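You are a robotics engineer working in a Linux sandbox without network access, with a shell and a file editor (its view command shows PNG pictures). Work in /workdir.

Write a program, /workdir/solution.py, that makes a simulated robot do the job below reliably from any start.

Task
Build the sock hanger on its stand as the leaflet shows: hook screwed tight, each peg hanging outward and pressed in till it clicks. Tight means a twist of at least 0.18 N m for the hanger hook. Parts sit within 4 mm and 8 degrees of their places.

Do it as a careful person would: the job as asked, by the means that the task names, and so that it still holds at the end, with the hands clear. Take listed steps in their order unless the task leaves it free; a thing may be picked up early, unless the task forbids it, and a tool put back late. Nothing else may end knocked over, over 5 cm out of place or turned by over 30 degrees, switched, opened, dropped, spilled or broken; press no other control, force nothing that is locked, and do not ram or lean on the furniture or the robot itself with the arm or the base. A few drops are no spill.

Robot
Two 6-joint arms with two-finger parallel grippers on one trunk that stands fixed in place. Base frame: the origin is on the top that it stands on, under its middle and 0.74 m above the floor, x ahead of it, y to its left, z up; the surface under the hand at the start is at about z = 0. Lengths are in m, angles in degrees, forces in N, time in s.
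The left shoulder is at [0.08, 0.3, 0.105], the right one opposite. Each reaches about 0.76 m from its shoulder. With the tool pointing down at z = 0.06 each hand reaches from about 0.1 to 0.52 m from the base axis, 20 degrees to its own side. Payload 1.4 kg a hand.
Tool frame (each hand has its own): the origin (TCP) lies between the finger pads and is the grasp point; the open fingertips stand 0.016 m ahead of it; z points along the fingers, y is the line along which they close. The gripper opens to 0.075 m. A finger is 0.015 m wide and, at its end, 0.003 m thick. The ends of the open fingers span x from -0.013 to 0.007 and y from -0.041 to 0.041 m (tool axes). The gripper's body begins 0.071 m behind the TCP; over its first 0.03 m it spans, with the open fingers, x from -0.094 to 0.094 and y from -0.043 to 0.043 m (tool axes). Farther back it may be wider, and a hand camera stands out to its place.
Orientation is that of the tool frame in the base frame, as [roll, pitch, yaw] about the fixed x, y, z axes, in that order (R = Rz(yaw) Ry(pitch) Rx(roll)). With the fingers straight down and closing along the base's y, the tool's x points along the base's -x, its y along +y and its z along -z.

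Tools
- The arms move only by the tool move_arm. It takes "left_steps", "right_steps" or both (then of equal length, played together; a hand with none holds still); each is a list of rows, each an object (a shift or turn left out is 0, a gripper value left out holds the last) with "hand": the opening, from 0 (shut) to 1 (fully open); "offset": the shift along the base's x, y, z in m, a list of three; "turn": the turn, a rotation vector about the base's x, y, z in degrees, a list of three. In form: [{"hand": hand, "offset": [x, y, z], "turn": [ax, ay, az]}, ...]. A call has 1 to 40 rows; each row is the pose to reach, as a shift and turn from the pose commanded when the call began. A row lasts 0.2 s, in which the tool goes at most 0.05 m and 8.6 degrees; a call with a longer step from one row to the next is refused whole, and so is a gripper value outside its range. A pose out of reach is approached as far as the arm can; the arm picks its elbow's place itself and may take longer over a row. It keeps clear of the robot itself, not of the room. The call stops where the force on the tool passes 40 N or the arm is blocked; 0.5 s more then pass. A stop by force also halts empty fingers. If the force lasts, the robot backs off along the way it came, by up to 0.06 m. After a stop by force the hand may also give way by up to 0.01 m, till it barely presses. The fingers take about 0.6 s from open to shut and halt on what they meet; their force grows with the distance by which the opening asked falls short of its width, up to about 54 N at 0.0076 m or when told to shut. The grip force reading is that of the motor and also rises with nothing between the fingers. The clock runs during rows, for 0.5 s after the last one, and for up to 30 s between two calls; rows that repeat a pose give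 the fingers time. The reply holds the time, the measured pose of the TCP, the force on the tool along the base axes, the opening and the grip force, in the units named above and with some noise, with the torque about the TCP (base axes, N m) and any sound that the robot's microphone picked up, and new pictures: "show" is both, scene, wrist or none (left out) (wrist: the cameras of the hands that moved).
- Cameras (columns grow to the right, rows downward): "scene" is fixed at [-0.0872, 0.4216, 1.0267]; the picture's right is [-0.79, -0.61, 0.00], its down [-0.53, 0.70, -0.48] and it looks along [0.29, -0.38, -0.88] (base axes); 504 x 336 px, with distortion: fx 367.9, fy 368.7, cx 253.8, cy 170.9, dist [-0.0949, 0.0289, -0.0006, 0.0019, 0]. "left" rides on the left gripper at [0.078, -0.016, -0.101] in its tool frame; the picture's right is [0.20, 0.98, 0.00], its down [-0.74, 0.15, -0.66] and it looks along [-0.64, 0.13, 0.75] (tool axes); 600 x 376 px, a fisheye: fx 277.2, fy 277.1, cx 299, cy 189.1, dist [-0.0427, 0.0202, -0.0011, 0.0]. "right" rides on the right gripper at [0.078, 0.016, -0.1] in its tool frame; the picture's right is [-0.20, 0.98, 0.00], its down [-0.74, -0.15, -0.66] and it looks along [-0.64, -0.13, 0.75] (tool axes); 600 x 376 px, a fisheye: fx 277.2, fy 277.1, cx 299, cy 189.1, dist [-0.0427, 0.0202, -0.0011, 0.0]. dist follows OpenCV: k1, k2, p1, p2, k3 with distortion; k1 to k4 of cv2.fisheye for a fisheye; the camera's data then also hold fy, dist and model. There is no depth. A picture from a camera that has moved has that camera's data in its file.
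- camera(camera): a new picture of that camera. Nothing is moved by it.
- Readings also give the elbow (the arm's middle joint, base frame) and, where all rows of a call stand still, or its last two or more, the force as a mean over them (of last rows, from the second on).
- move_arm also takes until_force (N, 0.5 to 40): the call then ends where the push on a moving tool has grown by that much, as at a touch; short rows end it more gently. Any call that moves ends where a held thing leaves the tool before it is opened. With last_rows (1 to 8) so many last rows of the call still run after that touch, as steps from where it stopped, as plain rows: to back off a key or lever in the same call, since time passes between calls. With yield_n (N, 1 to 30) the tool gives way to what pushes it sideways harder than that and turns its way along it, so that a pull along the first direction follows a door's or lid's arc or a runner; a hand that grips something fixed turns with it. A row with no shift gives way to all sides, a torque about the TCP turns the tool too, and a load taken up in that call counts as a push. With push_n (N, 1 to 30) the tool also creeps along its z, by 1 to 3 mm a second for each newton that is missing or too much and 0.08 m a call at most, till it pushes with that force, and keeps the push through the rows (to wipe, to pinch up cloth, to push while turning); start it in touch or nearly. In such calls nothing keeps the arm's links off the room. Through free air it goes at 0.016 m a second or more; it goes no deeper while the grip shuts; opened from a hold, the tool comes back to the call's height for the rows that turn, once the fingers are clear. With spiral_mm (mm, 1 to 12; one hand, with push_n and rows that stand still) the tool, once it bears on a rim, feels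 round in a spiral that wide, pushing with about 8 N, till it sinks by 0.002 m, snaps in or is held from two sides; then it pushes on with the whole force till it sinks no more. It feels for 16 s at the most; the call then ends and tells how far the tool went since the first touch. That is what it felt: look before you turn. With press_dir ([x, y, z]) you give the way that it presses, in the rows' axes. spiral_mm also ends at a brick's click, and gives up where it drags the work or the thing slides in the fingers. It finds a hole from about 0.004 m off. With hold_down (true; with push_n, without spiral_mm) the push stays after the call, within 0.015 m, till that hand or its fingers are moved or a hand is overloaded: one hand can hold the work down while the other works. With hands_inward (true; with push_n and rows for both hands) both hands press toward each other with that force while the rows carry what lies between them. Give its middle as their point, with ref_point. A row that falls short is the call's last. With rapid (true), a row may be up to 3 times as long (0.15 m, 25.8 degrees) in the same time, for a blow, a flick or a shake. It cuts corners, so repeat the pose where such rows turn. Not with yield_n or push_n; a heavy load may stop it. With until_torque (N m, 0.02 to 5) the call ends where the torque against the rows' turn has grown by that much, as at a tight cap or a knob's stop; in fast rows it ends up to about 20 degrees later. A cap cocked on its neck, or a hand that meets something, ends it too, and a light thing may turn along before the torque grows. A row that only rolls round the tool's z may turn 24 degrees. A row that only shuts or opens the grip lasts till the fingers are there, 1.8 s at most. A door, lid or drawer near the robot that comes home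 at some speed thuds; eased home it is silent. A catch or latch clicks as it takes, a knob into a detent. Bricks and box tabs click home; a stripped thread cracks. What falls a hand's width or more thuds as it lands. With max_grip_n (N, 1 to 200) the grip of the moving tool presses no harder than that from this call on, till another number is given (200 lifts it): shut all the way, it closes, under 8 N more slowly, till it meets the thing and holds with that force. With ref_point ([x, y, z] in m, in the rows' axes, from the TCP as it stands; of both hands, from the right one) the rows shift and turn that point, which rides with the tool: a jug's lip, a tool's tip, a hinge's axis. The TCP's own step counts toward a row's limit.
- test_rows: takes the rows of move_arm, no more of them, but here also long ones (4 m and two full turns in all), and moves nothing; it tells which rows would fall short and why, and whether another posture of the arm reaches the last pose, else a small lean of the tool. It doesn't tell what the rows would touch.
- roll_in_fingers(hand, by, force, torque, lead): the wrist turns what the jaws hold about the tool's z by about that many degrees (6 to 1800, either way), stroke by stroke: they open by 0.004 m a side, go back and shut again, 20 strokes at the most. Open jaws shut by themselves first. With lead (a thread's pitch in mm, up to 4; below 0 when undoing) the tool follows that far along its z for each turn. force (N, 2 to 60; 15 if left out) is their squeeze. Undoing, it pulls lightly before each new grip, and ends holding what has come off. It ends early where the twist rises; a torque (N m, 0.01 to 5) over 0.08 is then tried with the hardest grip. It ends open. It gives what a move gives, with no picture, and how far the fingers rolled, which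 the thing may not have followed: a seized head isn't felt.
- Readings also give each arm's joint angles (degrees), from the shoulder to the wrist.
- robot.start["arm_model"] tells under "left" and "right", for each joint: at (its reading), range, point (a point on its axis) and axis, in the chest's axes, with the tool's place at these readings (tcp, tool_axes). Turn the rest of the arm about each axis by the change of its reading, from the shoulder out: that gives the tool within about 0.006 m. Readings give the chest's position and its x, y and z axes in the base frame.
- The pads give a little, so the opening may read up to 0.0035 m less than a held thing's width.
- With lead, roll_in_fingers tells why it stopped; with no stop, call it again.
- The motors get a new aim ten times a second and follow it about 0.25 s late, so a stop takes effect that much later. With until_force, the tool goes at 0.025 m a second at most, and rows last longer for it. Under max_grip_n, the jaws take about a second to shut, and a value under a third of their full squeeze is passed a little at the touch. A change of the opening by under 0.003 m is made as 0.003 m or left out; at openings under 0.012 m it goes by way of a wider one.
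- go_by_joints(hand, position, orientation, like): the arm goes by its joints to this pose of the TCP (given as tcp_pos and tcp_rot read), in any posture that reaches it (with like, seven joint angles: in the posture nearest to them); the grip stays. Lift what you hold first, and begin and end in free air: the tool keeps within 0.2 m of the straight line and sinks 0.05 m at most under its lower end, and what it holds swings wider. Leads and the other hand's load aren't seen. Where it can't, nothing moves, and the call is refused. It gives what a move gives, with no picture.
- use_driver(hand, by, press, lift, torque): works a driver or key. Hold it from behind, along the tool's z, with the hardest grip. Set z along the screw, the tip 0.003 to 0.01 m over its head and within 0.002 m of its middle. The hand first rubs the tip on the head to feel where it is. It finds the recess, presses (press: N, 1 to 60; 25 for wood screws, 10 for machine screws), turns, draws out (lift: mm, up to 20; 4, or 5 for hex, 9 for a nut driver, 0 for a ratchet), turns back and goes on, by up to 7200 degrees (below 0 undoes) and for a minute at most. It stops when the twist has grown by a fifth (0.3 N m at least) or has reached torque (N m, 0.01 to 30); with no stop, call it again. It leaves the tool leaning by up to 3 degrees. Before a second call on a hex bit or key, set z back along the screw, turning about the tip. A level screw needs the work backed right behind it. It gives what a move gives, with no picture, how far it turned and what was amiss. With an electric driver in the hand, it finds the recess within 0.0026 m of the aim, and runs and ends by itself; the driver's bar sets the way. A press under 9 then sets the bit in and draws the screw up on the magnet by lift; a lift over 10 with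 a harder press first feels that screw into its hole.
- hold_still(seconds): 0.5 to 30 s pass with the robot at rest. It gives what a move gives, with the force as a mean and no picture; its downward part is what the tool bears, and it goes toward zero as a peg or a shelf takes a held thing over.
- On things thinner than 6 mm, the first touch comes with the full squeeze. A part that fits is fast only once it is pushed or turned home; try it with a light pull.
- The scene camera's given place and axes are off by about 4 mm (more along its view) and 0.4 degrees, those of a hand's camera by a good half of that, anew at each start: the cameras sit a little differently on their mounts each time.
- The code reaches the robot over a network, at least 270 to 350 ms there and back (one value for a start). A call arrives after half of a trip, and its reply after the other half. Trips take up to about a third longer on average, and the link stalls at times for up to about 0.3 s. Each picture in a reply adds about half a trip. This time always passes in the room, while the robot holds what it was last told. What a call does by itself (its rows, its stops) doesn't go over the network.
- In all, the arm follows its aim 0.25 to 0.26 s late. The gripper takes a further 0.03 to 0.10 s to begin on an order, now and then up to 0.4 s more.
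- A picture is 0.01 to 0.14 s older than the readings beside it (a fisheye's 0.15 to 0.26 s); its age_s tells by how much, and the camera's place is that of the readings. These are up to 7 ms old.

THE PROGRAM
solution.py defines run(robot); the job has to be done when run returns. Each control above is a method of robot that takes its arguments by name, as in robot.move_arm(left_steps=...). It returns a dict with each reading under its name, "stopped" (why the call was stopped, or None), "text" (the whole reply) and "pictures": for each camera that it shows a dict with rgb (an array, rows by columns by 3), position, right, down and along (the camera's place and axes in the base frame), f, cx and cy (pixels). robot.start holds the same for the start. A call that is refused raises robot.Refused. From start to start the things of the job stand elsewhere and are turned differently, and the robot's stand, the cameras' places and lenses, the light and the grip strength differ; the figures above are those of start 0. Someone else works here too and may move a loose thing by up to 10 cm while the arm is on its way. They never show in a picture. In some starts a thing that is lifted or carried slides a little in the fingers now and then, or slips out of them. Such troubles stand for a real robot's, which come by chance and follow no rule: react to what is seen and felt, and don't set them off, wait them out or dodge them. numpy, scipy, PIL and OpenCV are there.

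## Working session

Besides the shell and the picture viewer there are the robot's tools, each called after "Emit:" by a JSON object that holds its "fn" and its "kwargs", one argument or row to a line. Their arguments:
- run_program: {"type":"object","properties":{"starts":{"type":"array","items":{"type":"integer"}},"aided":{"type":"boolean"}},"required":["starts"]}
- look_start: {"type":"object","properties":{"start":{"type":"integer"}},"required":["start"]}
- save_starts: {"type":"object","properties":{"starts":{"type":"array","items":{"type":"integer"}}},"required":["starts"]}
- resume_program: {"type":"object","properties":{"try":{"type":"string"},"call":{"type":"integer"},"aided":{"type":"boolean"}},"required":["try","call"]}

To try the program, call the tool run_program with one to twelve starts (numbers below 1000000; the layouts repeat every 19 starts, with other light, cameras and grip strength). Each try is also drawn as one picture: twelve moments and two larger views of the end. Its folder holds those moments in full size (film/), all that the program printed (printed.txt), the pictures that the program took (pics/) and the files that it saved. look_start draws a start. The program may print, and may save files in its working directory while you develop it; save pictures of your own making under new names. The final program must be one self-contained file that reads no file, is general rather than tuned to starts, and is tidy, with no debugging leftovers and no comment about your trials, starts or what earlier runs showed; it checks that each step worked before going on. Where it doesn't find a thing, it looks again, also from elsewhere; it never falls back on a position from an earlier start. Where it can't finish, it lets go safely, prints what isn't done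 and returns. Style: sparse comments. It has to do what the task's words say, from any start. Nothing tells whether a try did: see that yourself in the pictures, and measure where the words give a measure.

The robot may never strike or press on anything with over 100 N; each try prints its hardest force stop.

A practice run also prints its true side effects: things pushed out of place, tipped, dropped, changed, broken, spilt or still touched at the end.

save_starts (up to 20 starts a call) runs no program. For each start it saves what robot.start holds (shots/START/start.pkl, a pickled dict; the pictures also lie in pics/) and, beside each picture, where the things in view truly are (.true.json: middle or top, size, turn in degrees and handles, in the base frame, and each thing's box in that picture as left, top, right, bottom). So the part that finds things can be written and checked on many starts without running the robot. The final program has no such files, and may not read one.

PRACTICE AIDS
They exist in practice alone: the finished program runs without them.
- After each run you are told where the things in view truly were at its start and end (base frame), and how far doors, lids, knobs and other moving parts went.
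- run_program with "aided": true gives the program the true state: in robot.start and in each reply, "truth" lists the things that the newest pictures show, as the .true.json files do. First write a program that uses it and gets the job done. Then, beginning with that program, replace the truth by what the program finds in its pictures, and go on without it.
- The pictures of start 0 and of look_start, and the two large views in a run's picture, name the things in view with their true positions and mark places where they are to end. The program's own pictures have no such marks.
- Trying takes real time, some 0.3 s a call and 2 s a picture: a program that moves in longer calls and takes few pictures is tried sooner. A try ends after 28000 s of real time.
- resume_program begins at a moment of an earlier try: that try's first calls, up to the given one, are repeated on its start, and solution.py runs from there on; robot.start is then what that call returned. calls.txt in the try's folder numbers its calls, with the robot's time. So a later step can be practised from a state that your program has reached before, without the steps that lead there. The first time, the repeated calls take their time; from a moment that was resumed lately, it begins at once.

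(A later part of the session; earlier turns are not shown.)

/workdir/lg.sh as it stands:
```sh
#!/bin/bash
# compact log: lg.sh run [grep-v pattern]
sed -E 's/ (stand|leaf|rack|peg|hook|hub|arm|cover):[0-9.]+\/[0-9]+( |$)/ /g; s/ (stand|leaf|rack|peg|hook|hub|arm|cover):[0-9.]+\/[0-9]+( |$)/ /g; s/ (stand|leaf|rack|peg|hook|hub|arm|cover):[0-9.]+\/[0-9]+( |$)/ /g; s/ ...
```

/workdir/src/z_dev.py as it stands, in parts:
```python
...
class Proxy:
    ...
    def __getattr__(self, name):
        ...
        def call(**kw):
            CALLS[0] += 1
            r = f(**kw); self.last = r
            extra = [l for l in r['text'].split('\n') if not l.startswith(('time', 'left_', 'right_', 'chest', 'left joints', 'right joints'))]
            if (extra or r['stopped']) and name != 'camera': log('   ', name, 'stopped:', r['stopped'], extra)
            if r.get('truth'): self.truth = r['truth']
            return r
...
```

Emit:
{"fn": "run_program", "kwargs": {
  "starts": [20,21]
}}

```text
start 20: the program crashed; ended at 1732 s after 575 calls; force stops 0; side effects: none; picture: runs/015_start20/film.png
truly, at the start (base frame, m): hanger hub middle [0.285, -0.426, 0.031], turned -82.0 degrees; hub cover middle [0.456, -0.448, 0.009], turned -103.0 degrees; hanger arm middle [0.176, 0.227, 0.008], turned -95.0 degrees; hanger arm middle [0.257, 0.275, 0.008], turned -122.0 degrees; hanger arm middle [0.341, 0.246, 0.008], turned -62.0 degrees; hanger arm middle [0.437, 0.232, 0.008], turned -70.0 degrees; hanger arm middle [0.209, 0.412, 0.008], turned -98.0 degrees; hanger arm middle [0.273, 0.442, 0.008], turned -68.0 degrees; hanger arm middle [0.343, 0.459, 0.008], turned -96.0 degrees; hanger arm middle [0.414, 0.449, 0.008], turned -81.0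 degrees; hanger hook middle [0.504, -0.288, 0.054], turned -97.0 degrees; sock peg middle [0.281, -0.216, 0.042], turned -97.0 degrees; sock peg middle [0.33, -0.222, 0.042], turned -97.0 degrees; sock peg middle [0.38, -0.228, 0.042], turned -97.0 degrees; sock peg middle [0.43, -0.233, 0.042], turned -97.0 degrees; sock peg middle [0.272, -0.288, 0.042], turned -97.0 degrees
truly, at the end (base frame, m): hanger hub middle [0.38, 0.07, 0.101], turned -2.0 degrees; hub cover middle [0.38, 0.07, 0.111], turned -37.0 degrees; hanger arm middle [0.325, 0.019, 0.097], turned -137.0 degrees; hanger arm middle [0.33, 0.126, 0.097], turned 132.0 degrees; hanger arm middle [0.431, 0.015, 0.097], turned -47.0 degrees; hanger arm middle [0.435, 0.121, 0.097], turned 43.0 degrees; hanger arm middle [0.305, 0.074, 0.097], turned 177.0 degrees; hanger arm middle [0.455, 0.066, 0.097], turned -3.0 degrees; hanger arm middle [0.383, 0.145, 0.097], turned 88.0 degrees; hanger arm middle [0.377, -0.005, 0.097], turned -92.0 degrees; hanger hook middle [0.38, 0.07, 0.166], turned -88.0 degrees; sock peg middle [0.336, -0.092, 0.01], turned 125.0 degrees; sock peg middle [0.33, -0.222, 0.042], turned -97.0 degrees; sock peg middle [0.38, -0.228, 0.042], turned -97.0 degrees; sock peg middle [0.43, -0.233, 0.042], turned -97.0 degrees; sock peg middle [0.272, -0.288, 0.042], turned -97.0 degrees
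1.1 -1.9] [0.4 0.7 1.9] dq [ 0.12 -0.44  0.83 -0.99  1.11  2.19] F [-3.4 -1.7 -1.3] M [ 0.1  -0.09  0.46]
[569]     move_arm stopped: None ['head pan, tilt: [-1.5, 55.0]']
[569]   cmd -51 turned -49.1 open 7.6 true [384.9  73.5 203.5] lag [ 0.1  1.1 -2.1] [0.6 0.7 1.9] dq [ 0.16 -0.49  0.89 -1.09  1.22  2.24] F [-3.5 -1.3 -3. ] M [ 0.06 -0.08  0.49]
[570]     move_arm stopped: None ['head pan, tilt: [-1.5, 55.0]']
[570]   cmd -54 turned -52.4 open 7.6 true [385.2  73.6 203.5] lag [ 0.2  1.1 -1.9] [0.5 1.2 1.6] dq [-0.02  0.02  0.23 -0.34  0.69  1.98] F [-7.2 -1.1 -4.1] M [-0.01 -0.16  0.56]
[571]     move_arm stopped: None ['head pan, tilt: [-1.5, 55.0]']
[571]   cmd -57 turned -55.4 open 7.6 true [385.2  73.4 203.8] lag [-0.   1.  -1.6] [0.5 1.2 1.6] dq [ 0.02 -0.03  0.24 -0.39  0.69  2.09] F [ 4.4 -2.5  2.3] M [0.07 0.01 0.53]
[572]     move_arm stopped: None ['head pan, tilt: [-1.5, 55.0]']
[572]   cmd -60 turned -58.4 open 7.6 true [385.5  74.  203.7] lag [ 0.1  1.5 -1.7] [0.6 1.2 1.5] dq [-0.07 -0.05  0.29 -0.4   0.66  1.99] F [-1.6 -1.3 -1.7] M [ 0.1  -0.07  0.55]
[572]    hanger 0.84/758 [ 0.1  0.3  0.  -0.1  0.  -0.2]
[572] look left eye [-0.6 -0.1  0.2 -0.   0.  -0. ] stand:0.85/137 leaf:0.67/81 rack:0.76/510 hook:0.44/152 cover:0.74/89 arm:0.91/172 arm:0.91/166 arm:0.88/178 arm:0.71/154 0.4s
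[573]     move_arm stopped: None ['head pan, tilt: [-1.5, 55.0]']
[573]   cmd -63 turned -61.3 open 7.6 true [385.4  73.5 204. ] lag [-0.1  1.1 -1.3] [0.7 1.5 1.7] dq [-0.02  0.04  0.08 -0.3   0.59  2.37] F [ 2.8 -1.9  2.2] M [ 0.13 -0.15  0.57]
[574]     move_arm stopped: None ['head pan, tilt: [-1.5, 55.0]']
[575]     move_arm stopped: None ['head pan, tilt: [-1.5, 55.0]']
Traceback (most recent call last):
  File "solution.py", line 2152, in run
    strip(job)
    ~~~~~^^^^^
  File "solution.py", line 2115, in strip
    job.look(hand,job.travel(hand,T,STROKE,True),hook,doubt(1,1,1,1.5,1.5,4)); T=flat(*hook.T[:3,3],yaw_of(hook.T))@grasp.T
                  ~~~~~~~~~~^^^^^^^^^^^^^^^^^^^^
  File "solution.py", line 1455, in travel
    path = route(hand, q, obstacles(self.world, hand, but), span, other.bones(other.q))
  File "solution.py", line 1334, in route
    raise Trouble("no free way for the arm")
<run_path>.Trouble: no free way for the arm

start 21: the program crashed; ended at 1307 s after 487 calls; force stops 0; side effects: none; picture: runs/015_start21/film.png
truly, at the start (base frame, m): hanger hub middle [0.196, -0.18, 0.031], turned -103.0 degrees; hub cover middle [0.429, -0.217, 0.009], turned -60.0 degrees; hanger arm middle [0.249, 0.478, 0.008], turned -82.0 degrees; hanger arm middle [0.312, 0.477, 0.008], turned -97.0 degrees; hanger arm middle [0.373, 0.465, 0.008], turned -73.0 degrees; hanger arm middle [0.457, 0.392, 0.008], turned -67.0 degrees; hanger arm middle [0.204, 0.555, 0.008], turned -93.0 degrees; hanger arm middle [0.286, 0.604, 0.008], turned -63.0 degrees; hanger arm middle [0.378, 0.593, 0.008], turned -85.0 degrees; hanger arm middle [0.539, 0.566, 0.008], turned -119.0 degrees; hanger hook middle [0.454, 0.009, 0.054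], turned -119.0 degrees; sock peg middle [0.275, 0.16, 0.042], turned -119.0 degrees; sock peg middle [0.319, 0.136, 0.042], turned -119.0 degrees; sock peg middle [0.363, 0.112, 0.042], turned -119.0 degrees; sock peg middle [0.406, 0.088, 0.042], turned -119.0 degrees; sock peg middle [0.24, 0.097, 0.042], turned -119.0 degrees
truly, at the end (base frame, m): hanger hub middle [0.38, 0.27, 0.101], turned -2.0 degrees; hub cover middle [0.38, 0.27, 0.111], turned -20.0 degrees; hanger arm middle [0.381, 0.345, 0.097], turned 90.0 degrees; hanger arm middle [0.379, 0.195, 0.097], turned -90.0 degrees; hanger arm middle [0.432, 0.216, 0.097], turned -45.0 degrees; hanger arm middle [0.455, 0.269, 0.097], turned 0.0 degrees; hanger arm middle [0.326, 0.218, 0.097], turned -135.0 degrees; hanger arm middle [0.434, 0.322, 0.097], turned 45.0 degrees; hanger arm middle [0.328, 0.324, 0.097], turned 135.0 degrees; hanger arm middle [0.305, 0.271, 0.097], turned -180.0 degrees; hanger hook middle [0.38, 0.27, 0.166], turned -150.0 degrees; sock peg middle [0.249, 0.271, 0.087], turned 179.0 degrees; sock peg middle [0.288, 0.364, 0.087], turned 134.0 degrees; sock peg middle [0.363, 0.114, 0.041], turned -119.0 degrees; sock peg middle [0.286, 0.178, 0.088], turned -139.0 degrees; sock peg middle [0.24, 0.097, 0.042], turned -119.0 degrees
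84/112 arm:0.87/173 arm:0.82/6 arm:0.72/150 arm:0.82/170 arm:0.72/162 peg:0.11/15 peg:0.62/240 peg:0.66/309 0.4s
[479]   cmd -63 turned -61.0 open 54.2 true [372.9 275.4 191.8] lag [0.5 0.2 0.8] [-0.4  0.2  1.7] dq [ 0.21 -0.49  0.4  -0.92  0.93  2.15] F [ 0.5 -4.3  2.4] M [ 0.31 -0.19  0.74]
[480]   cmd -66 turned -63.8 open 54.2 true [372.8 275.8 191.8] lag [0.3 0.5 0.8] [-0.4  0.2  2. ] dq [ 0.18 -0.64  0.53 -1.09  1.    2.43] F [-1.4 -5.3  0.1] M [ 0.35 -0.16  0.83]
[481]   cmd -69 turned -66.6 open 54.2 true [372.8 275.9 191.7] lag [0.2 0.5 0.9] [-0.4  0.2  2.1] dq [ 0.19 -0.76  0.64 -1.27  1.04  2.68] F [-1.5 -4.  -0.2] M [ 0.24 -0.18  0.76]
[482]   cmd -72 turned -69.7 open 54.2 true [373.1 275.9 192. ] lag [0.3 0.4 1.1] [-0.3  0.3  2. ] dq [ 0.23 -0.7   0.51 -1.21  1.04  2.71] F [-3.1 -5.   0.9] M [ 0.23 -0.28  0.85]
[483]   cmd -75 turned -72.7 open 54.2 true [373.3 276.1 192. ] lag [0.4 0.5 1.1] [-0.2  0.4  2. ] dq [ 0.18 -0.69  0.48 -1.23  0.93  2.72] F [-1.3 -3.5  0.4] M [ 0.2  -0.2   0.73]
[483]    hanger 0.76/791 [ 0.1 -0.   0.1 -0.2  0.1 -0.1]
[483] look left eye [-0.  -0.3  0.2 -0.  -0.   0.1] stand:0.75/155 leaf:0.57/160 rack:0.39/129 hook:0.40/183 peg:0.34/204 hub:0.07/2 cover:0.71/133 arm:0.93/17 arm:0.83/168 arm:0.83/109 arm:0.44/37 arm:0.83/173 arm:0.74/166 peg:0.65/129 peg:0.45/15 peg:0.61/252 0.5s
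[484]   cmd -78 turned -75.7 open 54.2 true [373.5 276.1 192. ] lag [0.4 0.4 1.1] [-0.   0.4  2.1] dq [ 0.27 -0.75  0.49 -1.35  1.08  2.93] F [-2.4 -4.5  0.2] M [ 0.32 -0.32  0.93]
[485]   cmd -81 turned -78.8 open 54.2 true [373.4 276.4 191.9] lag [0.3 0.6 1. ] [0.  0.5 2. ] dq [ 0.2  -0.73  0.5  -1.31  0.94  2.79] F [-2.  -5.  -0.1] M [ 0.36 -0.3   1.06]
Traceback (most recent call last):
  File "solution.py", line 2152, in run
    strip(job)
    ~~~~~^^^^^
  File "solution.py", line 2115, in strip
    job.look(hand,job.travel(hand,T,STROKE,True),hook,doubt(1,1,1,1.5,1.5,4)); T=flat(*hook.T[:3,3],yaw_of(hook.T))@grasp.T
                  ~~~~~~~~~~^^^^^^^^^^^^^^^^^^^^
  File "solution.py", line 1455, in travel
    path = route(hand, q, obstacles(self.world, hand, but), span, other.bones(other.q))
  File "solution.py", line 1334, in route
    raise Trouble("no free way for the arm")
<run_path>.Trouble: no free way for the arm
```

```bash
cd /workdir; sed -i "s/'right joints'))\]/'right joints', 'head pan'))]/" src/z_dev.py; for s in 20 21; do echo == $s; ./lg.sh 015_start$s | grep -v "head pan" | grep -E "PLAN|CHECKPOINT|Trying|GAVE|HOME|stopped|TROUBLE|PRESS|Error|Trouble" | cut -c1-200; done
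```

```text
== 20
[16] CHECKPOINT bearings real 97s sim 64.1
[16] PLAN hub [ 290.6 -427.1 30.9] right [0, 0, 34]/285/25 slot 0 
[42] HOME? hub 0 [ -0.5 -1.3 0.9 -0. 0.2 135. ] True
[42] CHECKPOINT hub real 210s sim 121.7
[42] PLAN arm [181.4 225.5 7.2] right [38, 0, 2]/180/30 slot 2 
[57] HOME? arm 2 [ 0.6 0.7 0.1 0.1 -0.3 0.3] True
[57] PLAN arm [346.6 244.8 7.3] left [38, 0, 2]/0/20 slot 4 
[75] HOME? arm 4 [ 0.5 0.4 -0.7 1.1 0.2 -0.3] True
[75] PLAN arm [442.8 231.4 7.4] left [38, 0, 2]/0/30 slot 6 
[90] HOME? arm 6 [ 1.4 1.1 -2.2 1.7 -0.1 -0.8] True
[90] PLAN arm [278.1 439.8 7.4] left [38, 0, 2]/0/20 slot 5 
[105] HOME? arm 5 [-0.3 0.1 -0.3 -1.3 0.5 -0.1] True
[105] PLAN arm [262.2 272.8 7.5] left [38, 0, 2]/180/20 slot 0 
[120] HOME? arm 0 [-0.7 0.3 0. -1.4 -0.2 0.6] True
[120] PLAN arm [420. 448.3 7.3] left [38, 0, 2]/0/20 slot 3 
[137] HOME? arm 3 [-0.7 -0.2 0.7 1.1 0.9 0.3] True
[137] PLAN arm [213.9 409.7 7.3] left [38, 0, 2]/180/20 slot 1 
[152] HOME? arm 1 [-1.3 -0.8 -0.3 -0. 0.2 -0.1] True
[152] PLAN arm [348.2 458.2 7.1] left [38, 0, 2]/180/20 slot 7 
[167] HOME? arm 7 [ 0.4 0.4 0.6 -0.4 -0.7 0.4] True
[167] CHECKPOINT arm real 733s sim 412.5
[167] PLAN cover [ 462.8 -450.1 9.3] right [0, 0, 6]/330/25 slot 0 
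[183] HOME? cover 0 [ 0.1 0.8 0.6 -0. -0.1 -59.9] True
[183] CHECKPOINT cover real 815s sim 455.2
[183] PLAN hook [ 509.6 -289.1 52.7] right [0, 8, 55]/90/40 slot 0 
[196] HOME? hook 0 [ 0.1 -0.3 8.8 0.9 1. 134.8] True
[196] CHECKPOINT hook real 894s sim 488.6
[257] CHECKPOINT screwed real 1502s sim 711.5
[257] PLAN peg [ 285.6 -217.3 41.9] right [3, 0, 2]/180/25 slot 2 
Trying again: the peg does not go in.
Trying again: the peg is not where it was.
Trying again: a peg can't be found.
Trying again: a peg can't be found.
Trying again: a peg can't be found.
Trying again: a peg can't be found.
Trying again: a peg can't be found.
[546] GAVE UP a peg can't be found
[546] CHECKPOINT peg real 3035s sim 1688.6
[546] CHECKPOINT pressed real 3035s sim 1688.6
 raise Trouble("no free way for the arm")
<run_path>.Trouble: no free way for the arm
== 21
[18] CHECKPOINT bearings real 103s sim 64.1
[18] PLAN hub [ 193. -178.3 31. ] left [0, 0, 34]/255/25 slot 0 
[41] HOME? hub 0 [ -0.3 -0.4 0.8 -0. -0. 135. ] True
[41] CHECKPOINT hub real 213s sim 123.5
[41] PLAN arm [452.8 395.1 7.1] left [38, 0, 2]/0/40 slot 5 
[58] HOME? arm 5 [ 1.8 1. -1.3 1. 0.1 0.2] True
[58] PLAN arm [368.2 468.2 7.3] left [38, 0, 2]/0/20 slot 4 
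[73] HOME? arm 4 [ 0.8 -0. -1.2 1.3 0.2 -0.1] True
[73] PLAN arm [197. 561.8 7.7] left [38, 0, 2]/180/20 slot 2 
[89] HOME? arm 2 [-0.9 -0.5 -0.3 0.3 0.3 0.3] True
[89] PLAN arm [372.5 593.1 7.2] left [38, 0, 2]/180/20 slot 0 
[104] HOME? arm 0 [-0.3 0.7 0.2 -0.3 -0.2 0.2] True
[104] PLAN arm [305.8 477.3 7.2] left [38, 0, 2]/180/0 slot 3 
[120] HOME? arm 3 [-0.4 0.4 -0. -1.2 0.6 0.7] True
[120] PLAN arm [530.7 567.6 7.3] left [38, 0, 2]/180/30 slot 1 
[134] HOME? arm 1 [ 0. -0.5 0.3 -3.1 -0.3 -0. ] True
[134] PLAN arm [282.2 606.9 7. ] left [38, 0, 2]/0/10 slot 6 
[148] HOME? arm 6 [ 0.4 0.5 -2.2 2.1 -0.2 0. ] True
[148] PLAN arm [243.1 478.7 7.1] left [38, 0, 2]/180/0 slot 7 
[163] HOME? arm 7 [-0.4 0.7 0.2 -0.9 -0.8 0. ] True
[163] CHECKPOINT arm real 747s sim 416.2
[163] PLAN cover [ 424.8 -213.5 9.1] left [0, 0, 6]/315/45 slot 0 
[179] HOME? cover 0 [ -0. -0.4 0.3 0. -0. -89.1] True
[179] CHECKPOINT cover real 839s sim 456.7
[179] PLAN hook [449.3 10.7 53.2] left [0, 8, 55]/90/40 slot 0 
[193] HOME? hook 0 [ 0.6 -1.5 9. 1.1 1.4 82.6] True
[193] CHECKPOINT hook real 922s sim 491.4
[247] move_arm stopped: stopped in row 5 (left hand): the torque grew by the amount asked; the commanded pose is now the measured one ['stopped in row 5 (left hand): the 
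[249] CHECKPOINT screwed real 1540s sim 717.4
[249] PLAN peg [269.8 162. 42.5] left [0, 0, 0]/90/25 slot 3 
Trying again: the peg does not go in.
[294] PLAN peg [357.9 117.7 43. ] left [17, 0, 2]/180/25 slot 0 
Trying again: the peg is not where it was.
[298] PLAN peg [313.2 137.9 42. ] left [3, 0, 2]/180/25 slot 0 
[316] HOME? peg 0 [ 0.5 -0.8 3.4 -1.4 1. 0.5] True
[316] PLAN peg [469.9 129.8 33.7] left [17, 0, 2]/180/25 slot 1 
[332] HOME? peg 1 [-0.8 0.1 -0.7 -1.3 2.8 2.1] True
[332] PLAN peg [401. 89.1 42.2] left [0, 0, 0]/90/25 slot 2 
[351] HOME? peg 2 [-0.3 -0.4 2.7 -0. -0.2 0.3] True
[351] PLAN peg [354.1 114.7 33.7] left [0, 0, 0]/270/25 slot 6 
Trying again: the peg is not where it was.
[356] PLAN peg [365.1 121.1 33.8] left [0, 0, 0]/90/25 slot 3 
Trying again: the peg is not where it was.
[373] PLAN peg [363.8 113.5 33.7] left [0, 0, 0]/90/25 slot 3 
Trying again: the peg is not where it was.
[378] PLAN peg [362. 119. 33.8] left [0, 0, 0]/90/25 slot 3 
Trying again: the peg is not where it was.
[383] PLAN peg [364.6 120.6 34. ] left [0, 0, 0]/90/25 slot 3 
Trying again: the peg is not where it was.
[388] PLAN peg [362.3 118.8 33.6] left [0, 0, 0]/90/25 slot 3 
Trying again: the peg is not where it was.
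[393] PLAN peg [365.3 120.7 33.5] left [0, 0, 0]/90/25 slot 3 
Trying again: the peg is not where it was.
[398] PLAN peg [363.3 119.5 33.5] left [0, 0, 0]/90/25 slot 3 
[399] GAVE UP the peg is not where it was
[399] CHECKPOINT peg real 2432s sim 1141.4
[399] PRESS left {0: '[0, 0, 0]/240/10', 1: '[0, 0, 0]/180/20'} hold [ 11.1 -40.3 117.7] 106 70
[414] move_arm stopped: None ['heard: snap']
[428] move_arm stopped: None ['heard: snap']
[433] PRESS right {2: '[0, 0, 0]/180/40'} hold [-27. 26.4 121.2] -44 50
[453] CHECKPOINT pressed real 2875s sim 1256.4
 raise Trouble("no free way for the arm")
<run_path>.Trouble: no free way for the arm
```

View /workdir/runs/015_start21/film.png

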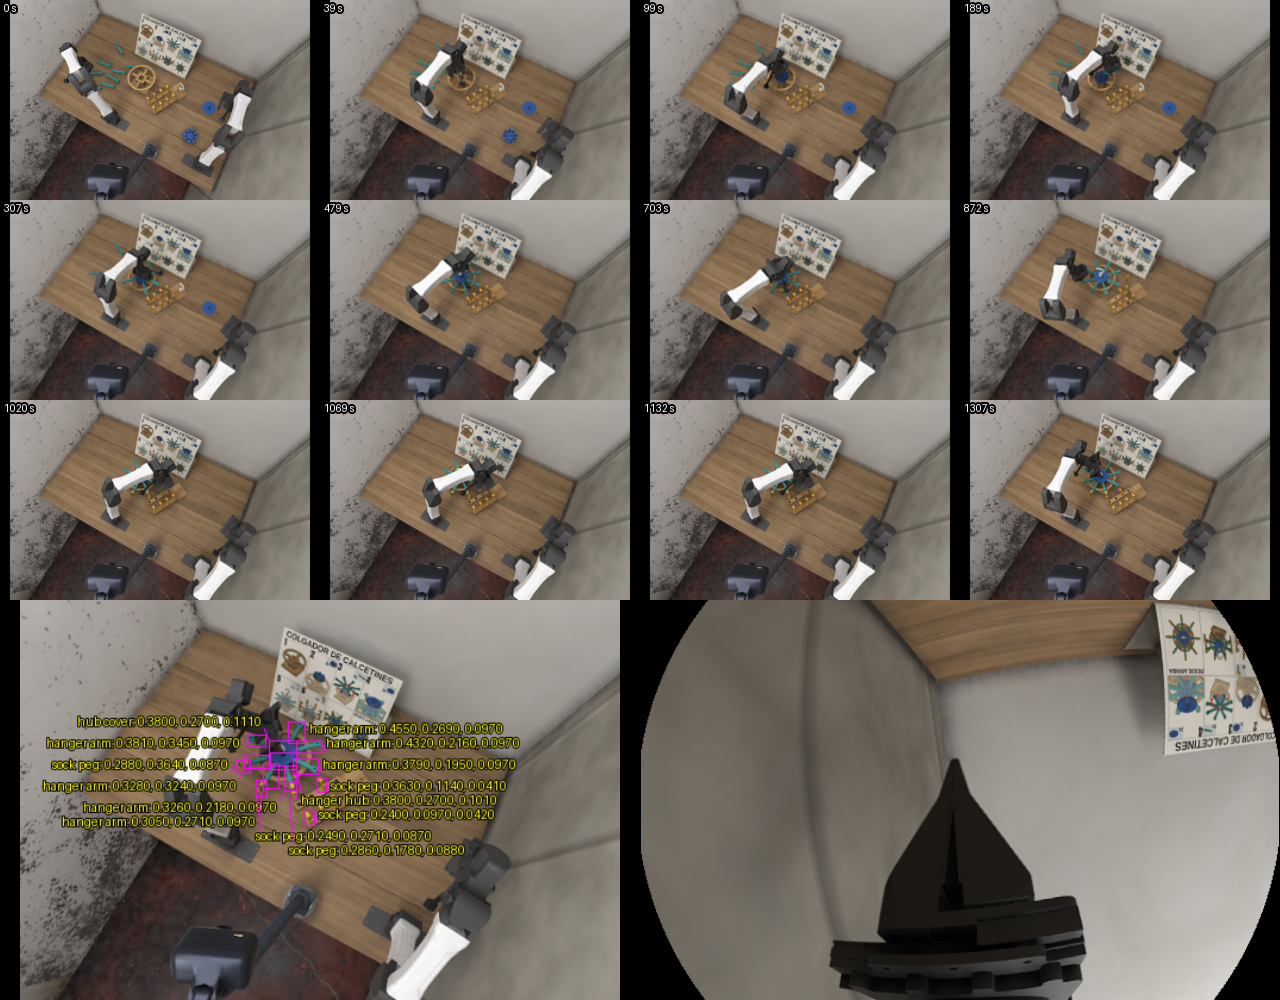

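```bash
cd /workdir; for s in 20 21; do echo == $s; ./lg.sh 015_start$s | grep -v "head pan" | awk '/CHECKPOINT hook/{f=1} /CHECKPOINT screwed/{f=0} f' | grep -E "STROKE|hook \[|stopped|Trouble|hanger" | cut -c1-150; done; ./lg.sh 015_start20 | grep -v "head pan" | awk '/CHECKPOINT hook/{f=1} /CHECKPOINT screwed/{f=0} f' | tail -12
```

```text
== 20
[197] hanger 0.65/814 [-0.4 0.4 -0. 0.2 -0.1 -0.6]
[200] STROKE 1 [-8, 0, 68]/180/50 z 8.5 yaw -179 head -47 open 7.6 grip 40.9 F [ -2.7 -10. -1.9] M [ 0.13 -0.06 0.08] t time: 501.8 real 925
[202] STROKE 2 [0, -8, 55]/270/50 z 8.1 yaw 90 head -48 open 52.9 grip 17.5 F [-2.2 -6.5 0.4] M [0.16 0.01 0.12] t time: 510.1 real 948
[204] STROKE 3 [8, 0, 68]/0/50 z 7.8 yaw 1 head -48 open 7.6 grip 38.6 F [ -3.3 -10.1 -0.1] M [ 0.07 -0.04 0.11] t time: 517.9 real 972
[205] hanger 0.73/840 [ 0.2 -0.2 -0. 0. 0. -0.2]
[208] STROKE 4 [0, 8, 55]/90/50 z 6.6 yaw -90 head -48 open 54.5 grip 30.7 F [0.9 0.9 2. ] M [0.06 0.13 0.13] t time: 529.3 real 1005
[210] STROKE 5 [-8, 0, 68]/180/50 z 6.2 yaw -180 head -48 open 7.6 grip 42.0 F [ 0.5 -1.3 0.5] M [0.13 0. 0.12] t time: 538.3 real 1031
[212] STROKE 6 [0, -8, 55]/270/50 z 5.8 yaw 90 head -48 open 54.5 grip 34.2 F [ -2.3 -10.5 -1.2] M [0.06 0.09 0.11] t time: 546.2 real 1059
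[213] hanger 0.73/809 [-0.2 0.1 -0. 0. -0. -0.2]
[215] STROKE 7 [8, 0, 68]/0/50 z 5.9 yaw 0 head -48 open 7.4 grip 41.4 F [1.6 1.1 0.1] M [0.09 0.04 0.14] t time: 556.3 real 1091
[217] STROKE 8 [0, 8, 55]/90/50 z 5.5 yaw -90 head -48 open 54.5 grip 31.2 F [2. 5.9 3.8] M [0.1 0.09 0.06] t time: 564.3 real 1114
[219] STROKE 9 [-8, 0, 68]/180/50 z 5.2 yaw -180 head -48 open 7.6 grip 42.5 F [-3.5 -9.2 0.1] M [ 0.09 -0.07 0.13] t time: 572.0 real 1138
[220] hanger 0.73/890 [ 0.2 -0.2 0. -0.1 0.1 0. ]
[222] STROKE 10 [0, -8, 55]/270/50 z 4.6 yaw 91 head -47 open 54.5 grip 31.3 F [-2.2 -9. -0.3] M [0.13 0.05 0.08] t time: 582.8 real 1170
[224] STROKE 11 [8, 0, 68]/0/50 z 4.3 yaw 0 head -48 open 7.6 grip 40.4 F [-3.3 -8.7 -0.6] M [ 0.12 -0.07 0.11] t time: 591.8 real 1197
[226] STROKE 12 [0, 8, 55]/90/50 z 3.9 yaw -90 head -48 open 54.5 grip 31.0 F [ -3.3 -10.1 -0.2] M [0.16 0.07 0.12] t time: 600.5 real 1219
[227] hanger 0.74/807 [-0.1 0.2 -0. 0.1 0. -0.1]
[229] STROKE 13 [-8, 0, 68]/180/50 z 4.4 yaw -179 head -47 open 7.6 grip 30.6 F [-2.3 -9.1 -0.3] M [0.12 0.06 0.18] t time: 610.6 real 1243
[231] STROKE 14 [0, -8, 55]/270/50 z 4.0 yaw 91 head -48 open 54.5 grip 31.2 F [-2.5 -7. 0.4] M [0.06 0.02 0.13] t time: 619.0 real 1264
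[233] STROKE 15 [8, 0, 68]/0/50 z 3.6 yaw 1 head -48 open 7.4 grip 42.8 F [-2.4 -8.2 -0.6] M [0.12 0.03 0.14] t time: 627.3 real 1285
[234] hanger 0.74/908 [-0. -0.2 -0. -0. -0. -0. ]
[236] STROKE 16 [0, 8, 55]/90/50 z 2.8 yaw -90 head -48 open 54.5 grip 32.0 F [-3.9 -9.6 0. ] M [0.07 0.12 0.13] t time: 637.1 real 1311
[238] STROKE 17 [-8, 0, 68]/180/50 z 2.4 yaw -180 head -48 open 7.4 grip 42.1 F [-1.9 -8.8 0.2] M [0.05 0.03 0.11] t time: 644.9 real 1332
[240] STROKE 18 [0, -8, 55]/270/50 z 2.0 yaw 90 head -48 open 54.5 grip 31.1 F [ -2.2 -10.5 0.5] M [0.04 0.1 0.13] t time: 653.2 real 1356
[241] hanger 0.73/810 [-0.1 0.3 0. -0. 0. -0. ]
[243] STROKE 19 [8, 0, 68]/0/50 z 2.1 yaw 2 head -47 open 7.4 grip 41.6 F [ -4.3 -10.3 -0.3] M [-0.02 -0.13 0.05] t time: 663.3 real 1388
[245] STROKE 20 [0, 8, 55]/90/50 z 1.7 yaw -90 head -48 open 54.5 grip 31.1 F [ -2.3 -10.3 0.4] M [0.06 0.15 0.13] t time: 671.3 real 1409
[247] STROKE 21 [-8, 0, 68]/180/50 z 1.4 yaw -179 head -48 open 7.6 grip 30.9 F [-0.4 -1.8 0. ] M [0.14 0.05 0.03] t time: 679.9 real 1431
[248] hanger 0.75/927 [ 0.1 -0.1 -0. -0.1 -0. 0. ]
[251] STROKE 22 [0, -8, 55]/270/50 z 0.9 yaw 89 head -49 open 54.5 grip 31.4 F [ -2.7 -11.4 -5. ] M [0.14 0.06 0.13] t time: 691.7 real 1455
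[253] STROKE 23 [8, 0, 68]/0/50 z 0.5 yaw 1 head -48 open 7.6 grip 41.2 F [2.4 1.8 1.1] M [0.05 0. 0.21] t time: 700.9 real 1478
[255] STROKE 24 [0, 8, 55]/90/50 z 0.4 yaw -30 head 12 open 52.9 grip 18.1 F [-1.2 0.5 -1. ] M [ 0.03 -0.16 -0.09] t time: 708.5 real 1495
[257] hanger 0.66/757 [ 0.5 0. -0. 0.1 0.2 0.6]
[257] hook [-0.3 -0. 0.7] yaw -164.8 tilt 1.4
== 21
[194] hanger 0.67/762 [ 0.1 0.1 0. 0.1 -0. 0.3]
[196] STROKE 1 [-8, 0, 68]/180/50 z 8.0 yaw 126 head -49 open 7.5 grip 40.5 F [-4.1 -2.8 -1.1] M [ 0.1 -0.04 0.07] t time: 504.9 real 951
[198] STROKE 2 [0, -8, 55]/270/50 z 7.6 yaw 37 head -48 open 54.5 grip 30.0 F [-1.4 -2.3 -0.2] M [ 0.05 -0.02 0.11] t time: 513.5 real 975
[200] STROKE 3 [8, 0, 68]/0/50 z 7.2 yaw -53 head -48 open 7.5 grip 40.0 F [-1.2 -2.5 0.2] M [ 0.03 -0.03 0.09] t time: 521.7 real 1001
[201] hanger 0.58/884 [-0.6 -0.1 -0. -0.1 0.1 -0.9]
[203] STROKE 4 [0, 8, 55]/90/50 z 6.3 yaw -142 head -47 open 54.5 grip 29.9 F [-4.5 -3.8 0.1] M [ 0.06 -0.06 0.1 ] t time: 532.5 real 1032
[205] STROKE 5 [-8, 0, 68]/180/50 z 5.9 yaw 127 head -48 open 7.5 grip 38.2 F [-1.6 -0.6 0. ] M [ 0.01 -0.07 0.05] t time: 541.3 real 1063
[207] STROKE 6 [0, -8, 55]/270/50 z 5.5 yaw 37 head -48 open 54.5 grip 34.4 F [-3.6 -2.5 0.3] M [-0.06 -0.07 0.09] t time: 550.3 real 1093
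[208] hanger 0.64/777 [-0.1 0.2 0. -0. -0.1 -0. ]
[210] STROKE 7 [8, 0, 68]/0/50 z 5.5 yaw -52 head -47 open 7.5 grip 40.6 F [-0.1 -0.9 -0.2] M [0.05 0.02 0.11] t time: 560.3 real 1122
[212] STROKE 8 [0, 8, 55]/90/50 z 5.1 yaw -143 head -48 open 54.5 grip 34.0 F [-4. -2.3 -1. ] M [-0.01 0.03 0.17] t time: 569.5 real 1152
[214] STROKE 9 [-8, 0, 68]/180/50 z 4.8 yaw 127 head -48 open 7.5 grip 39.5 F [-2. -1.3 -0.2] M [0.03 0.04 0.04] t time: 578.2 real 1180
[215] hanger 0.65/903 [-0.1 0. -0. -0. 0. 0. ]
[217] STROKE 10 [0, -8, 55]/270/50 z 4.3 yaw 38 head -47 open 54.5 grip 30.2 F [-3.3 -1.6 -0.7] M [ 0.05 -0.03 0.06] t time: 589.4 real 1208
[219] STROKE 11 [8, 0, 68]/0/50 z 3.9 yaw -53 head -48 open 7.5 grip 39.7 F [-0.7 -0.9 0.2] M [ 0.04 -0.03 0.06] t time: 597.7 real 1231
[221] STROKE 12 [0, 8, 55]/90/50 z 3.6 yaw -143 head -48 open 54.5 grip 31.4 F [-5.4 -3.4 -0.1] M [ 0.06 -0.05 0.11] t time: 606.5 real 1251
[222] hanger 0.67/792 [ 0.1 -0. 0. -0.1 0. 0. ]
[224] STROKE 13 [-8, 0, 68]/180/50 z 3.5 yaw 128 head -47 open 7.5 grip 41.3 F [-3.7 -2.6 0.2] M [0.11 0.05 0.12] t time: 616.8 real 1277
[226] STROKE 14 [0, -8, 55]/270/50 z 3.1 yaw 37 head -48 open 54.5 grip 34.6 F [-4. -3.9 0.6] M [ 0.03 -0.01 0.14] t time: 625.8 real 1300
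[228] STROKE 15 [8, 0, 68]/0/50 z 2.7 yaw -53 head -48 open 7.5 grip 29.4 F [-3.4 -2. -0.4] M [ 0.03 -0.11 0.09] t time: 634.4 real 1323
[229] hanger 0.66/928 [-0.2 0. -0. 0. -0. 0. ]
[230] STROKE 16 [0, 8, 55]/90/50 z 2.4 yaw -142 head -47 open 54.5 grip 30.4 F [-2.6 -2. 0.6] M [ 0.04 -0.04 0.07] t time: 644.0 real 1350
[232] STROKE 17 [-8, 0, 68]/180/50 z 2.0 yaw 127 head -48 open 7.5 grip 41.9 F [-4.1 -3.9 0.6] M [-0.07 -0.15 0.1 ] t time: 652.9 real 1378
[234] STROKE 18 [0, -8, 55]/270/50 z 1.7 yaw 37 head -48 open 54.5 grip 33.8 F [-2.3 -0.9 0.1] M [0.05 0.02 0.06] t time: 661.6 real 1408
[235] hanger 0.66/819 [ 0.1 -0.1 0. 0. -0. 0. ]
[237] STROKE 19 [8, 0, 68]/0/50 z 2.1 yaw -51 head -46 open 7.5 grip 40.2 F [-4.5 -2.6 -0.7] M [0.07 0.05 0.13] t time: 672.5 real 1433
[239] STROKE 20 [0, 8, 55]/90/50 z 1.7 yaw -143 head -48 open 54.5 grip 30.2 F [-3. -2.6 0.4] M [ 0.02 -0.06 0.04] t time: 681.2 real 1453
[241] STROKE 21 [-8, 0, 68]/180/50 z 1.3 yaw 127 head -47 open 7.5 grip 29.9 F [3.4 0.4 2.7] M [0.06 0.08 0.11] t time: 689.4 real 1473
[242] hanger 0.67/933 [-0.1 -0. -0. -0. -0. -0. ]
[243] STROKE 22 [0, -8, 55]/270/50 z 0.5 yaw 38 head -47 open 54.5 grip 35.1 F [ 2.8 -0.4 2.2] M [0.02 0. 0.14] t time: 699.5 real 1495
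[245] STROKE 23 [8, 0, 68]/0/50 z 0.2 yaw -53 head -47 open 7.5 grip 39.3 F [-3.3 -3.4 0.3] M [ 0. -0.02 0.22] t time: 708.0 real 1522
[247] move_arm stopped: stopped in row 5 (left hand): the torque grew by the amount asked; the commanded pose is now the measured one ['stopped in row
[247] STROKE 24 [0, 8, 55]/90/50 z 0.1 yaw -75 head 20 open 54.5 grip 34.4 F [ 0.3 0.9 -0.2] M [-0.04 -0.05 -0.03] t time: 714.5 real 1535
[249] hanger 0.72/849 [ 0.3 0.3 0.1 -0. -0.1 1.1]
[249] hook [-0.2 -0.9 0.7] yaw 152.0 tilt 1.4
[241] look right eye [-0.2 -0.1 -0.3 -0. -0.1 0.1] hook:0.67/149 0.4s
[243] STROKE 19 [8, 0, 68]/0/50 z 2.1 yaw 2 head -47 open 7.4 grip 41.6 F [ -4.3 -10.3 -0.3] M [-0.02 -0.13 0.05] t time: 663.3 real 1388
[245] STROKE 20 [0, 8, 55]/90/50 z 1.7 yaw -90 head -48 open 54.5 grip 31.1 F [ -2.3 -10.3 0.4] M [0.06 0.15 0.13] t time: 671.3 real 1409
[247] STROKE 21 [-8, 0, 68]/180/50 z 1.4 yaw -179 head -48 open 7.6 grip 30.9 F [-0.4 -1.8 0. ] M [0.14 0.05 0.03] t time: 679.9 real 1431
[248] hanger 0.75/927 [ 0.1 -0.1 -0. -0.1 -0. 0. ]
[248] look right eye [ 0.1 -0.1 -0.1 0. -0. 0.1] arm:0.83/172 0.4s
[251] STROKE 22 [0, -8, 55]/270/50 z 0.9 yaw 89 head -49 open 54.5 grip 31.4 F [ -2.7 -11.4 -5. ] M [0.14 0.06 0.13] t time: 691.7 real 1455
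[253] STROKE 23 [8, 0, 68]/0/50 z 0.5 yaw 1 head -48 open 7.6 grip 41.2 F [2.4 1.8 1.1] M [0.05 0. 0.21] t time: 700.9 real 1478
[255] STROKE 24 [0, 8, 55]/90/50 z 0.4 yaw -30 head 12 open 52.9 grip 18.1 F [-1.2 0.5 -1. ] M [ 0.03 -0.16 -0.09] t time: 708.5 real 1495
[257] hanger 0.66/757 [ 0.5 0. -0. 0.1 0.2 0.6]
[257] look right eye [ 0.3 1.1 0.1 -0.1 0.1 0. ] arm:0.89/168 0.4s
[257] hook [-0.3 -0. 0.7] yaw -164.8 tilt 1.4
```

```bash
cd /workdir; for s in 20 21; do echo == $s; grep -v "head pan" runs/015_start$s/printed.txt | awk '/STRIP/{f=1} f' | grep -E "STRIP|cmd|hanger" | sed -E 's/true.*lag/lag/; s/  +/ /g' | cut -c1-170; done
```

```text
== 20
[552] STRIP [8, 0, 68]/0/50
[553] cmd -3 turned -2.5 open 7.4 lag [ 0.8 1.2 -1.7] [0.2 0.2 0.7] dq [-0.02 0.19 0.06 0.02 0.53 0.36] F [ 0.9 -0.4 1.6] M [ 0.12 -0.02 0.24]
[554] cmd -6 turned -5.1 open 7.4 lag [ 0.5 0.5 -1.6] [0.2 0.3 1. ] dq [ 0.16 0.24 -0.05 0.12 0.83 0.75] F [-0.3 -2. 0.3] M [ 0.07 -0.05 0.17]
[555] cmd -9 turned -7.8 open 7.4 lag [ 0.4 0.8 -1.5] [0.1 0.2 1.3] dq [ 0.2 0.06 0.18 -0.09 1.05 1.05] F [-2.2 0.3 0.4] M [ 0.02 -0.08 0.25]
[556] cmd -12 turned -11.0 open 7.4 lag [ 0.5 0.9 -1.2] [-0.1 0.3 1.1] dq [ 0. 0.03 0.17 -0.13 0.6 0.92] F [ 0.4 -1. 1. ] M [0.04 0.03 0.28]
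[557] cmd -15 turned -13.7 open 7.4 lag [ 0.4 1.1 -1.3] [-0.1 0.2 1.3] dq [ 0.06 -0.22 0.54 -0.49 0.85 1.13] F [-0.4 -2. 0.1] M [ 0.05 -0.01 0.25]
[557] hanger 0.87/744 [ 0.2 0. 0.1 -0.2 0. -2.3]
[558] cmd -18 turned -16.7 open 7.4 lag [ 0.4 0.8 -1.7] [-0.1 0.4 1.3] dq [ 0.05 -0.08 0.42 -0.38 0.76 1.23] F [-3.1 -0.7 -1.4] M [ 0.03 -0.05 0.27]
[559] cmd -21 turned -19.7 open 7.4 lag [-0.1 0.2 -1.9] [-0.1 0.3 1.4] dq [ 0.22 -0.19 0.6 -0.58 0.93 1.38] F [-5.5 1.5 -5.3] M [-0.11 -0.11 0.34]
[560] cmd -24 turned -22.2 open 7.4 lag [ 0.4 0.6 -1.8] [0.1 0.4 1.8] dq [ 0.29 -0.14 0.45 -0.48 1.38 1.66] F [-2.6 -0.6 -2.1] M [-0.03 -0.07 0.34]
[561] cmd -27 turned -25.3 open 7.4 lag [ 0.4 1. -1.8] [-0. 0.3 1.7] dq [ 0.16 -0.34 0.74 -0.78 1.17 1.65] F [-1.7 -0.2 -1.5] M [ 0.03 -0.09 0.3 ]
[562] cmd -30 turned -28.7 open 7.4 lag [ 0.4 1.1 -1.5] [0. 0.4 1.3] dq [ 0.01 -0.18 0.48 -0.49 0.73 1.23] F [-2.1 -1.6 -0.7] M [ 0.01 -0.09 0.28]
[562] hanger 0.84/725 [-0. 0.2 0. 0. 0.1 -0.4]
[563] cmd -33 turned -31.4 open 7.4 lag [ 0.4 0.5 -1.7] [0.3 0.6 1.6] dq [ 0.22 -0.08 0.32 -0.4 1.15 1.62] F [-2.1 -0.5 -2.1] M [-0.02 -0.13 0.32]
[564] cmd -36 turned -34.6 open 7.4 lag [ 0.6 0.7 -1.7] [0.3 0.7 1.4] dq [ 0.12 0.05 0.15 -0.22 0.95 1.46] F [-2.8 -0.1 -2. ] M [-0.02 -0.12 0.41]
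[565] cmd -39 turned -37.4 open 7.4 lag [ 0.7 0.8 -1.8] [0.4 0.7 1.6] dq [ 0.16 -0.02 0.24 -0.36 1.13 1.66] F [-7.2 -0.4 -4.2] M [-0.01 -0.19 0.5 ]
[566] cmd -42 turned -40.2 open 7.4 lag [ 0.4 0.8 -2. ] [0.4 0.7 1.8] dq [ 0.18 -0.2 0.52 -0.67 1.21 1.98] F [-2.5 -2.4 -0.9] M [ 0. -0.13 0.57]
[567] cmd -45 turned -43.5 open 7.6 lag [ 0.5 1.2 -1.8] [0.4 0.8 1.5] dq [ 0.03 -0.07 0.31 -0.37 0.9 1.61] F [-2.5 -2.4 -1. ] M [ 0.05 -0.07 0.37]
[567] hanger 0.82/843 [-0. 0.3 0. -0. 0.1 -0.5]
[568] cmd -48 turned -46.1 open 7.6 lag [ 0. 1.1 -1.9] [0.4 0.7 1.9] dq [ 0.12 -0.44 0.83 -0.99 1.11 2.19] F [-3.4 -1.7 -1.3] M [ 0.1 -0.09 0.46]
[569] cmd -51 turned -49.1 open 7.6 lag [ 0.1 1.1 -2.1] [0.6 0.7 1.9] dq [ 0.16 -0.49 0.89 -1.09 1.22 2.24] F [-3.5 -1.3 -3. ] M [ 0.06 -0.08 0.49]
[570] cmd -54 turned -52.4 open 7.6 lag [ 0.2 1.1 -1.9] [0.5 1.2 1.6] dq [-0.02 0.02 0.23 -0.34 0.69 1.98] F [-7.2 -1.1 -4.1] M [-0.01 -0.16 0.56]
[571] cmd -57 turned -55.4 open 7.6 lag [-0. 1. -1.6] [0.5 1.2 1.6] dq [ 0.02 -0.03 0.24 -0.39 0.69 2.09] F [ 4.4 -2.5 2.3] M [0.07 0.01 0.53]
[572] cmd -60 turned -58.4 open 7.6 lag [ 0.1 1.5 -1.7] [0.6 1.2 1.5] dq [-0.07 -0.05 0.29 -0.4 0.66 1.99] F [-1.6 -1.3 -1.7] M [ 0.1 -0.07 0.55]
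[572] hanger 0.84/758 [ 0.1 0.3 0. -0.1 0. -0.2]
[573] cmd -63 turned -61.3 open 7.6 lag [-0.1 1.1 -1.3] [0.7 1.5 1.7] dq [-0.02 0.04 0.08 -0.3 0.59 2.37] F [ 2.8 -1.9 2.2] M [ 0.13 -0.15 0.57]
== 21
[458] STRIP [0, 8, 55]/90/50
[459] cmd -3 turned -2.2 open 54.2 lag [ 0.4 -0.1 0.4] [ 0.1 -0.2 0.7] dq [ 0.36 0.19 -0.15 0.1 0.87 0.64] F [ 0.2 -1.2 1.6] M [ 0.05 -0.03 0.11]
[460] cmd -6 turned -5.1 open 54.2 lag [ 0.3 -0.5 0.7] [-0.1 -0.3 0.5] dq [ 0.29 -0.01 -0. -0.09 0.6 0.64] F [ 2.1 -2.5 1. ] M [0.14 0.09 0.19]
[461] cmd -9 turned -7.7 open 54.2 lag [ 0.6 -0.6 0.7] [-0.2 -0.2 1. ] dq [ 0.44 0.25 -0.29 0.21 0.98 1.1 ] F [ 0.8 -1.6 1.1] M [0.09 0.04 0.24]
[462] cmd -12 turned -10.7 open 54.2 lag [ 0.4 -0.5 0.5] [-0.2 -0.1 1. ] dq [ 0.45 0.21 -0.23 0.2 1.01 1.11] F [ 1. -2.7 2.2] M [0.11 0.1 0.21]
[463] cmd -15 turned -13.8 open 54.2 lag [ 0.3 -0.4 0.5] [-0.2 -0.2 0.9] dq [ 0.36 0.06 -0.08 0.02 0.82 0.95] F [ 1.4 -2.3 1. ] M [0.1 0.07 0.21]
[463] hanger 0.78/896 [-0. -0.1 0. -0.1 -0.1 -3.4]
[464] cmd -18 turned -16.8 open 54.2 lag [ 0.4 -0.6 0.6] [-0.3 0. 0.9] dq [ 0.35 0.23 -0.32 0.26 0.76 1.03] F [ 1.5 -3. 1.3] M [0.05 0.03 0.35]
[465] cmd -21 turned -19.8 open 54.2 lag [ 0. -0.5 0.8] [-0.3 -0.3 0.9] dq [ 0.44 -0.17 0.12 -0.2 0.93 1. ] F [ 2.1 -1.9 1.9] M [0.05 0.16 0.24]
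[466] cmd -24 turned -23.1 open 54.2 lag [ 0.3 -0.5 0.7] [-0.4 -0.1 0.6] dq [ 0.18 -0.02 -0.04 -0.07 0.37 0.74] F [-1.1 -2.3 0.2] M [0.15 0.1 0.26]
[467] cmd -27 turned -25.6 open 54.2 lag [ 0.2 -0.7 0.7] [-0.3 -0.1 1.1] dq [ 0.49 0.03 -0.13 0.04 1.05 1.23] F [ 0.3 -1.6 0.4] M [0.16 0.05 0.3 ]
[468] cmd -30 turned -28.6 open 54.2 lag [-0.1 -0.7 0.8] [-0.3 -0.3 1.1] dq [ 0.56 -0.27 0.18 -0.26 1.14 1.25] F [ 1.2 -1.3 1. ] M [0.05 0.1 0.28]
[468] hanger 0.80/817 [-0.3 -0. 0.1 -0.1 -0.1 -0.4]
[469] cmd -33 turned -31.6 open 54.2 lag [ 0.2 -0.3 0.5] [-0.3 -0.2 1.1] dq [ 0.42 -0.24 0.24 -0.38 1.01 1.19] F [-1.1 -2.6 -0.2] M [ 0.13 -0.08 0.35]
[470] cmd -36 turned -34.5 open 54.2 lag [ 0. -0.3 0.6] [-0.4 -0.3 1.2] dq [ 0.39 -0.37 0.35 -0.49 0.99 1.26] F [-0.2 -2.7 -0.2] M [0.21 0. 0.37]
[471] cmd -39 turned -37.5 open 54.2 lag [ 0.2 -0.1 0.6] [-0.4 -0.4 1.2] dq [ 0.33 -0.43 0.46 -0.68 0.93 1.31] F [-1.9 -4.2 -0.8] M [ 0.18 -0.08 0.39]
[472] cmd -42 turned -40.7 open 54.2 lag [0.3 0.1 0.6] [-0.5 -0.3 1. ] dq [ 0.11 -0.4 0.44 -0.67 0.52 1.13] F [-1.8 -1.7 -0.7] M [ 0.19 -0.13 0.4 ]
[473] cmd -45 turned -43.6 open 54.2 lag [ 0.1 -0.1 0.7] [-0.5 -0.2 1.1] dq [ 0.2 -0.44 0.41 -0.62 0.7 1.31] F [-1. -3.3 0.6] M [ 0.12 -0.15 0.37]
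[473] hanger 0.78/965 [ 0.1 0. 0.1 -0.2 0.1 -0.4]
[474] cmd -48 turned -46.4 open 54.2 lag [ 0.3 -0.3 0.6] [-0.4 -0.3 1.3] dq [ 0.32 -0.49 0.5 -0.81 0.89 1.52] F [-2.5 -3.2 -0.6] M [ 0.19 -0.18 0.47]
[475] cmd -51 turned -49.1 open 54.2 lag [ 0.3 -0.1 0.5] [-0.5 -0.2 1.6] dq [ 0.35 -0.55 0.56 -0.9 1.08 1.82] F [-2.1 -2.7 0.1] M [ 0.15 -0.16 0.44]
[476] cmd -54 turned -52.4 open 54.2 lag [0.4 0.1 0.6] [-0.4 0.1 1.4] dq [ 0.27 -0.3 0.23 -0.55 0.9 1.57] F [-1.8 -3.3 -0.7] M [ 0.2 -0.19 0.51]
[477] cmd -57 turned -54.8 open 54.2 lag [ 0.4 -0.1 0.8] [-0.3 0. 1.9] dq [ 0.49 -0.62 0.5 -0.97 1.43 2.28] F [-1.5 -4.8 0.2] M [ 0.19 -0.15 0.72]
[478] cmd -60 turned -57.7 open 54.2 lag [0.3 0.2 0.7] [-0.5 -0.1 2. ] dq [ 0.32 -0.82 0.79 -1.32 1.23 2.46] F [-1.3 -3.1 0.4] M [ 0.19 -0.11 0.59]
[478] hanger 0.78/906 [ 0. 0.1 0.1 -0.2 0. -0.1]
[479] cmd -63 turned -61.0 open 54.2 lag [0.5 0.2 0.8] [-0.4 0.2 1.7] dq [ 0.21 -0.49 0.4 -0.92 0.93 2.15] F [ 0.5 -4.3 2.4] M [ 0.31 -0.19 0.74]
[480] cmd -66 turned -63.8 open 54.2 lag [0.3 0.5 0.8] [-0.4 0.2 2. ] dq [ 0.18 -0.64 0.53 -1.09 1. 2.43] F [-1.4 -5.3 0.1] M [ 0.35 -0.16 0.83]
[481] cmd -69 turned -66.6 open 54.2 lag [0.2 0.5 0.9] [-0.4 0.2 2.1] dq [ 0.19 -0.76 0.64 -1.27 1.04 2.68] F [-1.5 -4. -0.2] M [ 0.24 -0.18 0.76]
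[482] cmd -72 turned -69.7 open 54.2 lag [0.3 0.4 1.1] [-0.3 0.3 2. ] dq [ 0.23 -0.7 0.51 -1.21 1.04 2.71] F [-3.1 -5. 0.9] M [ 0.23 -0.28 0.85]
[483] cmd -75 turned -72.7 open 54.2 lag [0.4 0.5 1.1] [-0.2 0.4 2. ] dq [ 0.18 -0.69 0.48 -1.23 0.93 2.72] F [-1.3 -3.5 0.4] M [ 0.2 -0.2 0.73]
[483] hanger 0.76/791 [ 0.1 -0. 0.1 -0.2 0.1 -0.1]
[484] cmd -78 turned -75.7 open 54.2 lag [0.4 0.4 1.1] [-0. 0.4 2.1] dq [ 0.27 -0.75 0.49 -1.35 1.08 2.93] F [-2.4 -4.5 0.2] M [ 0.32 -0.32 0.93]
[485] cmd -81 turned -78.8 open 54.2 lag [0.3 0.6 1. ] [0. 0.5 2. ] dq [ 0.2 -0.73 0.5 -1.31 0.94 2.79] F [-2. -5. -0.1] M [ 0.36 -0.3 1.06]
```

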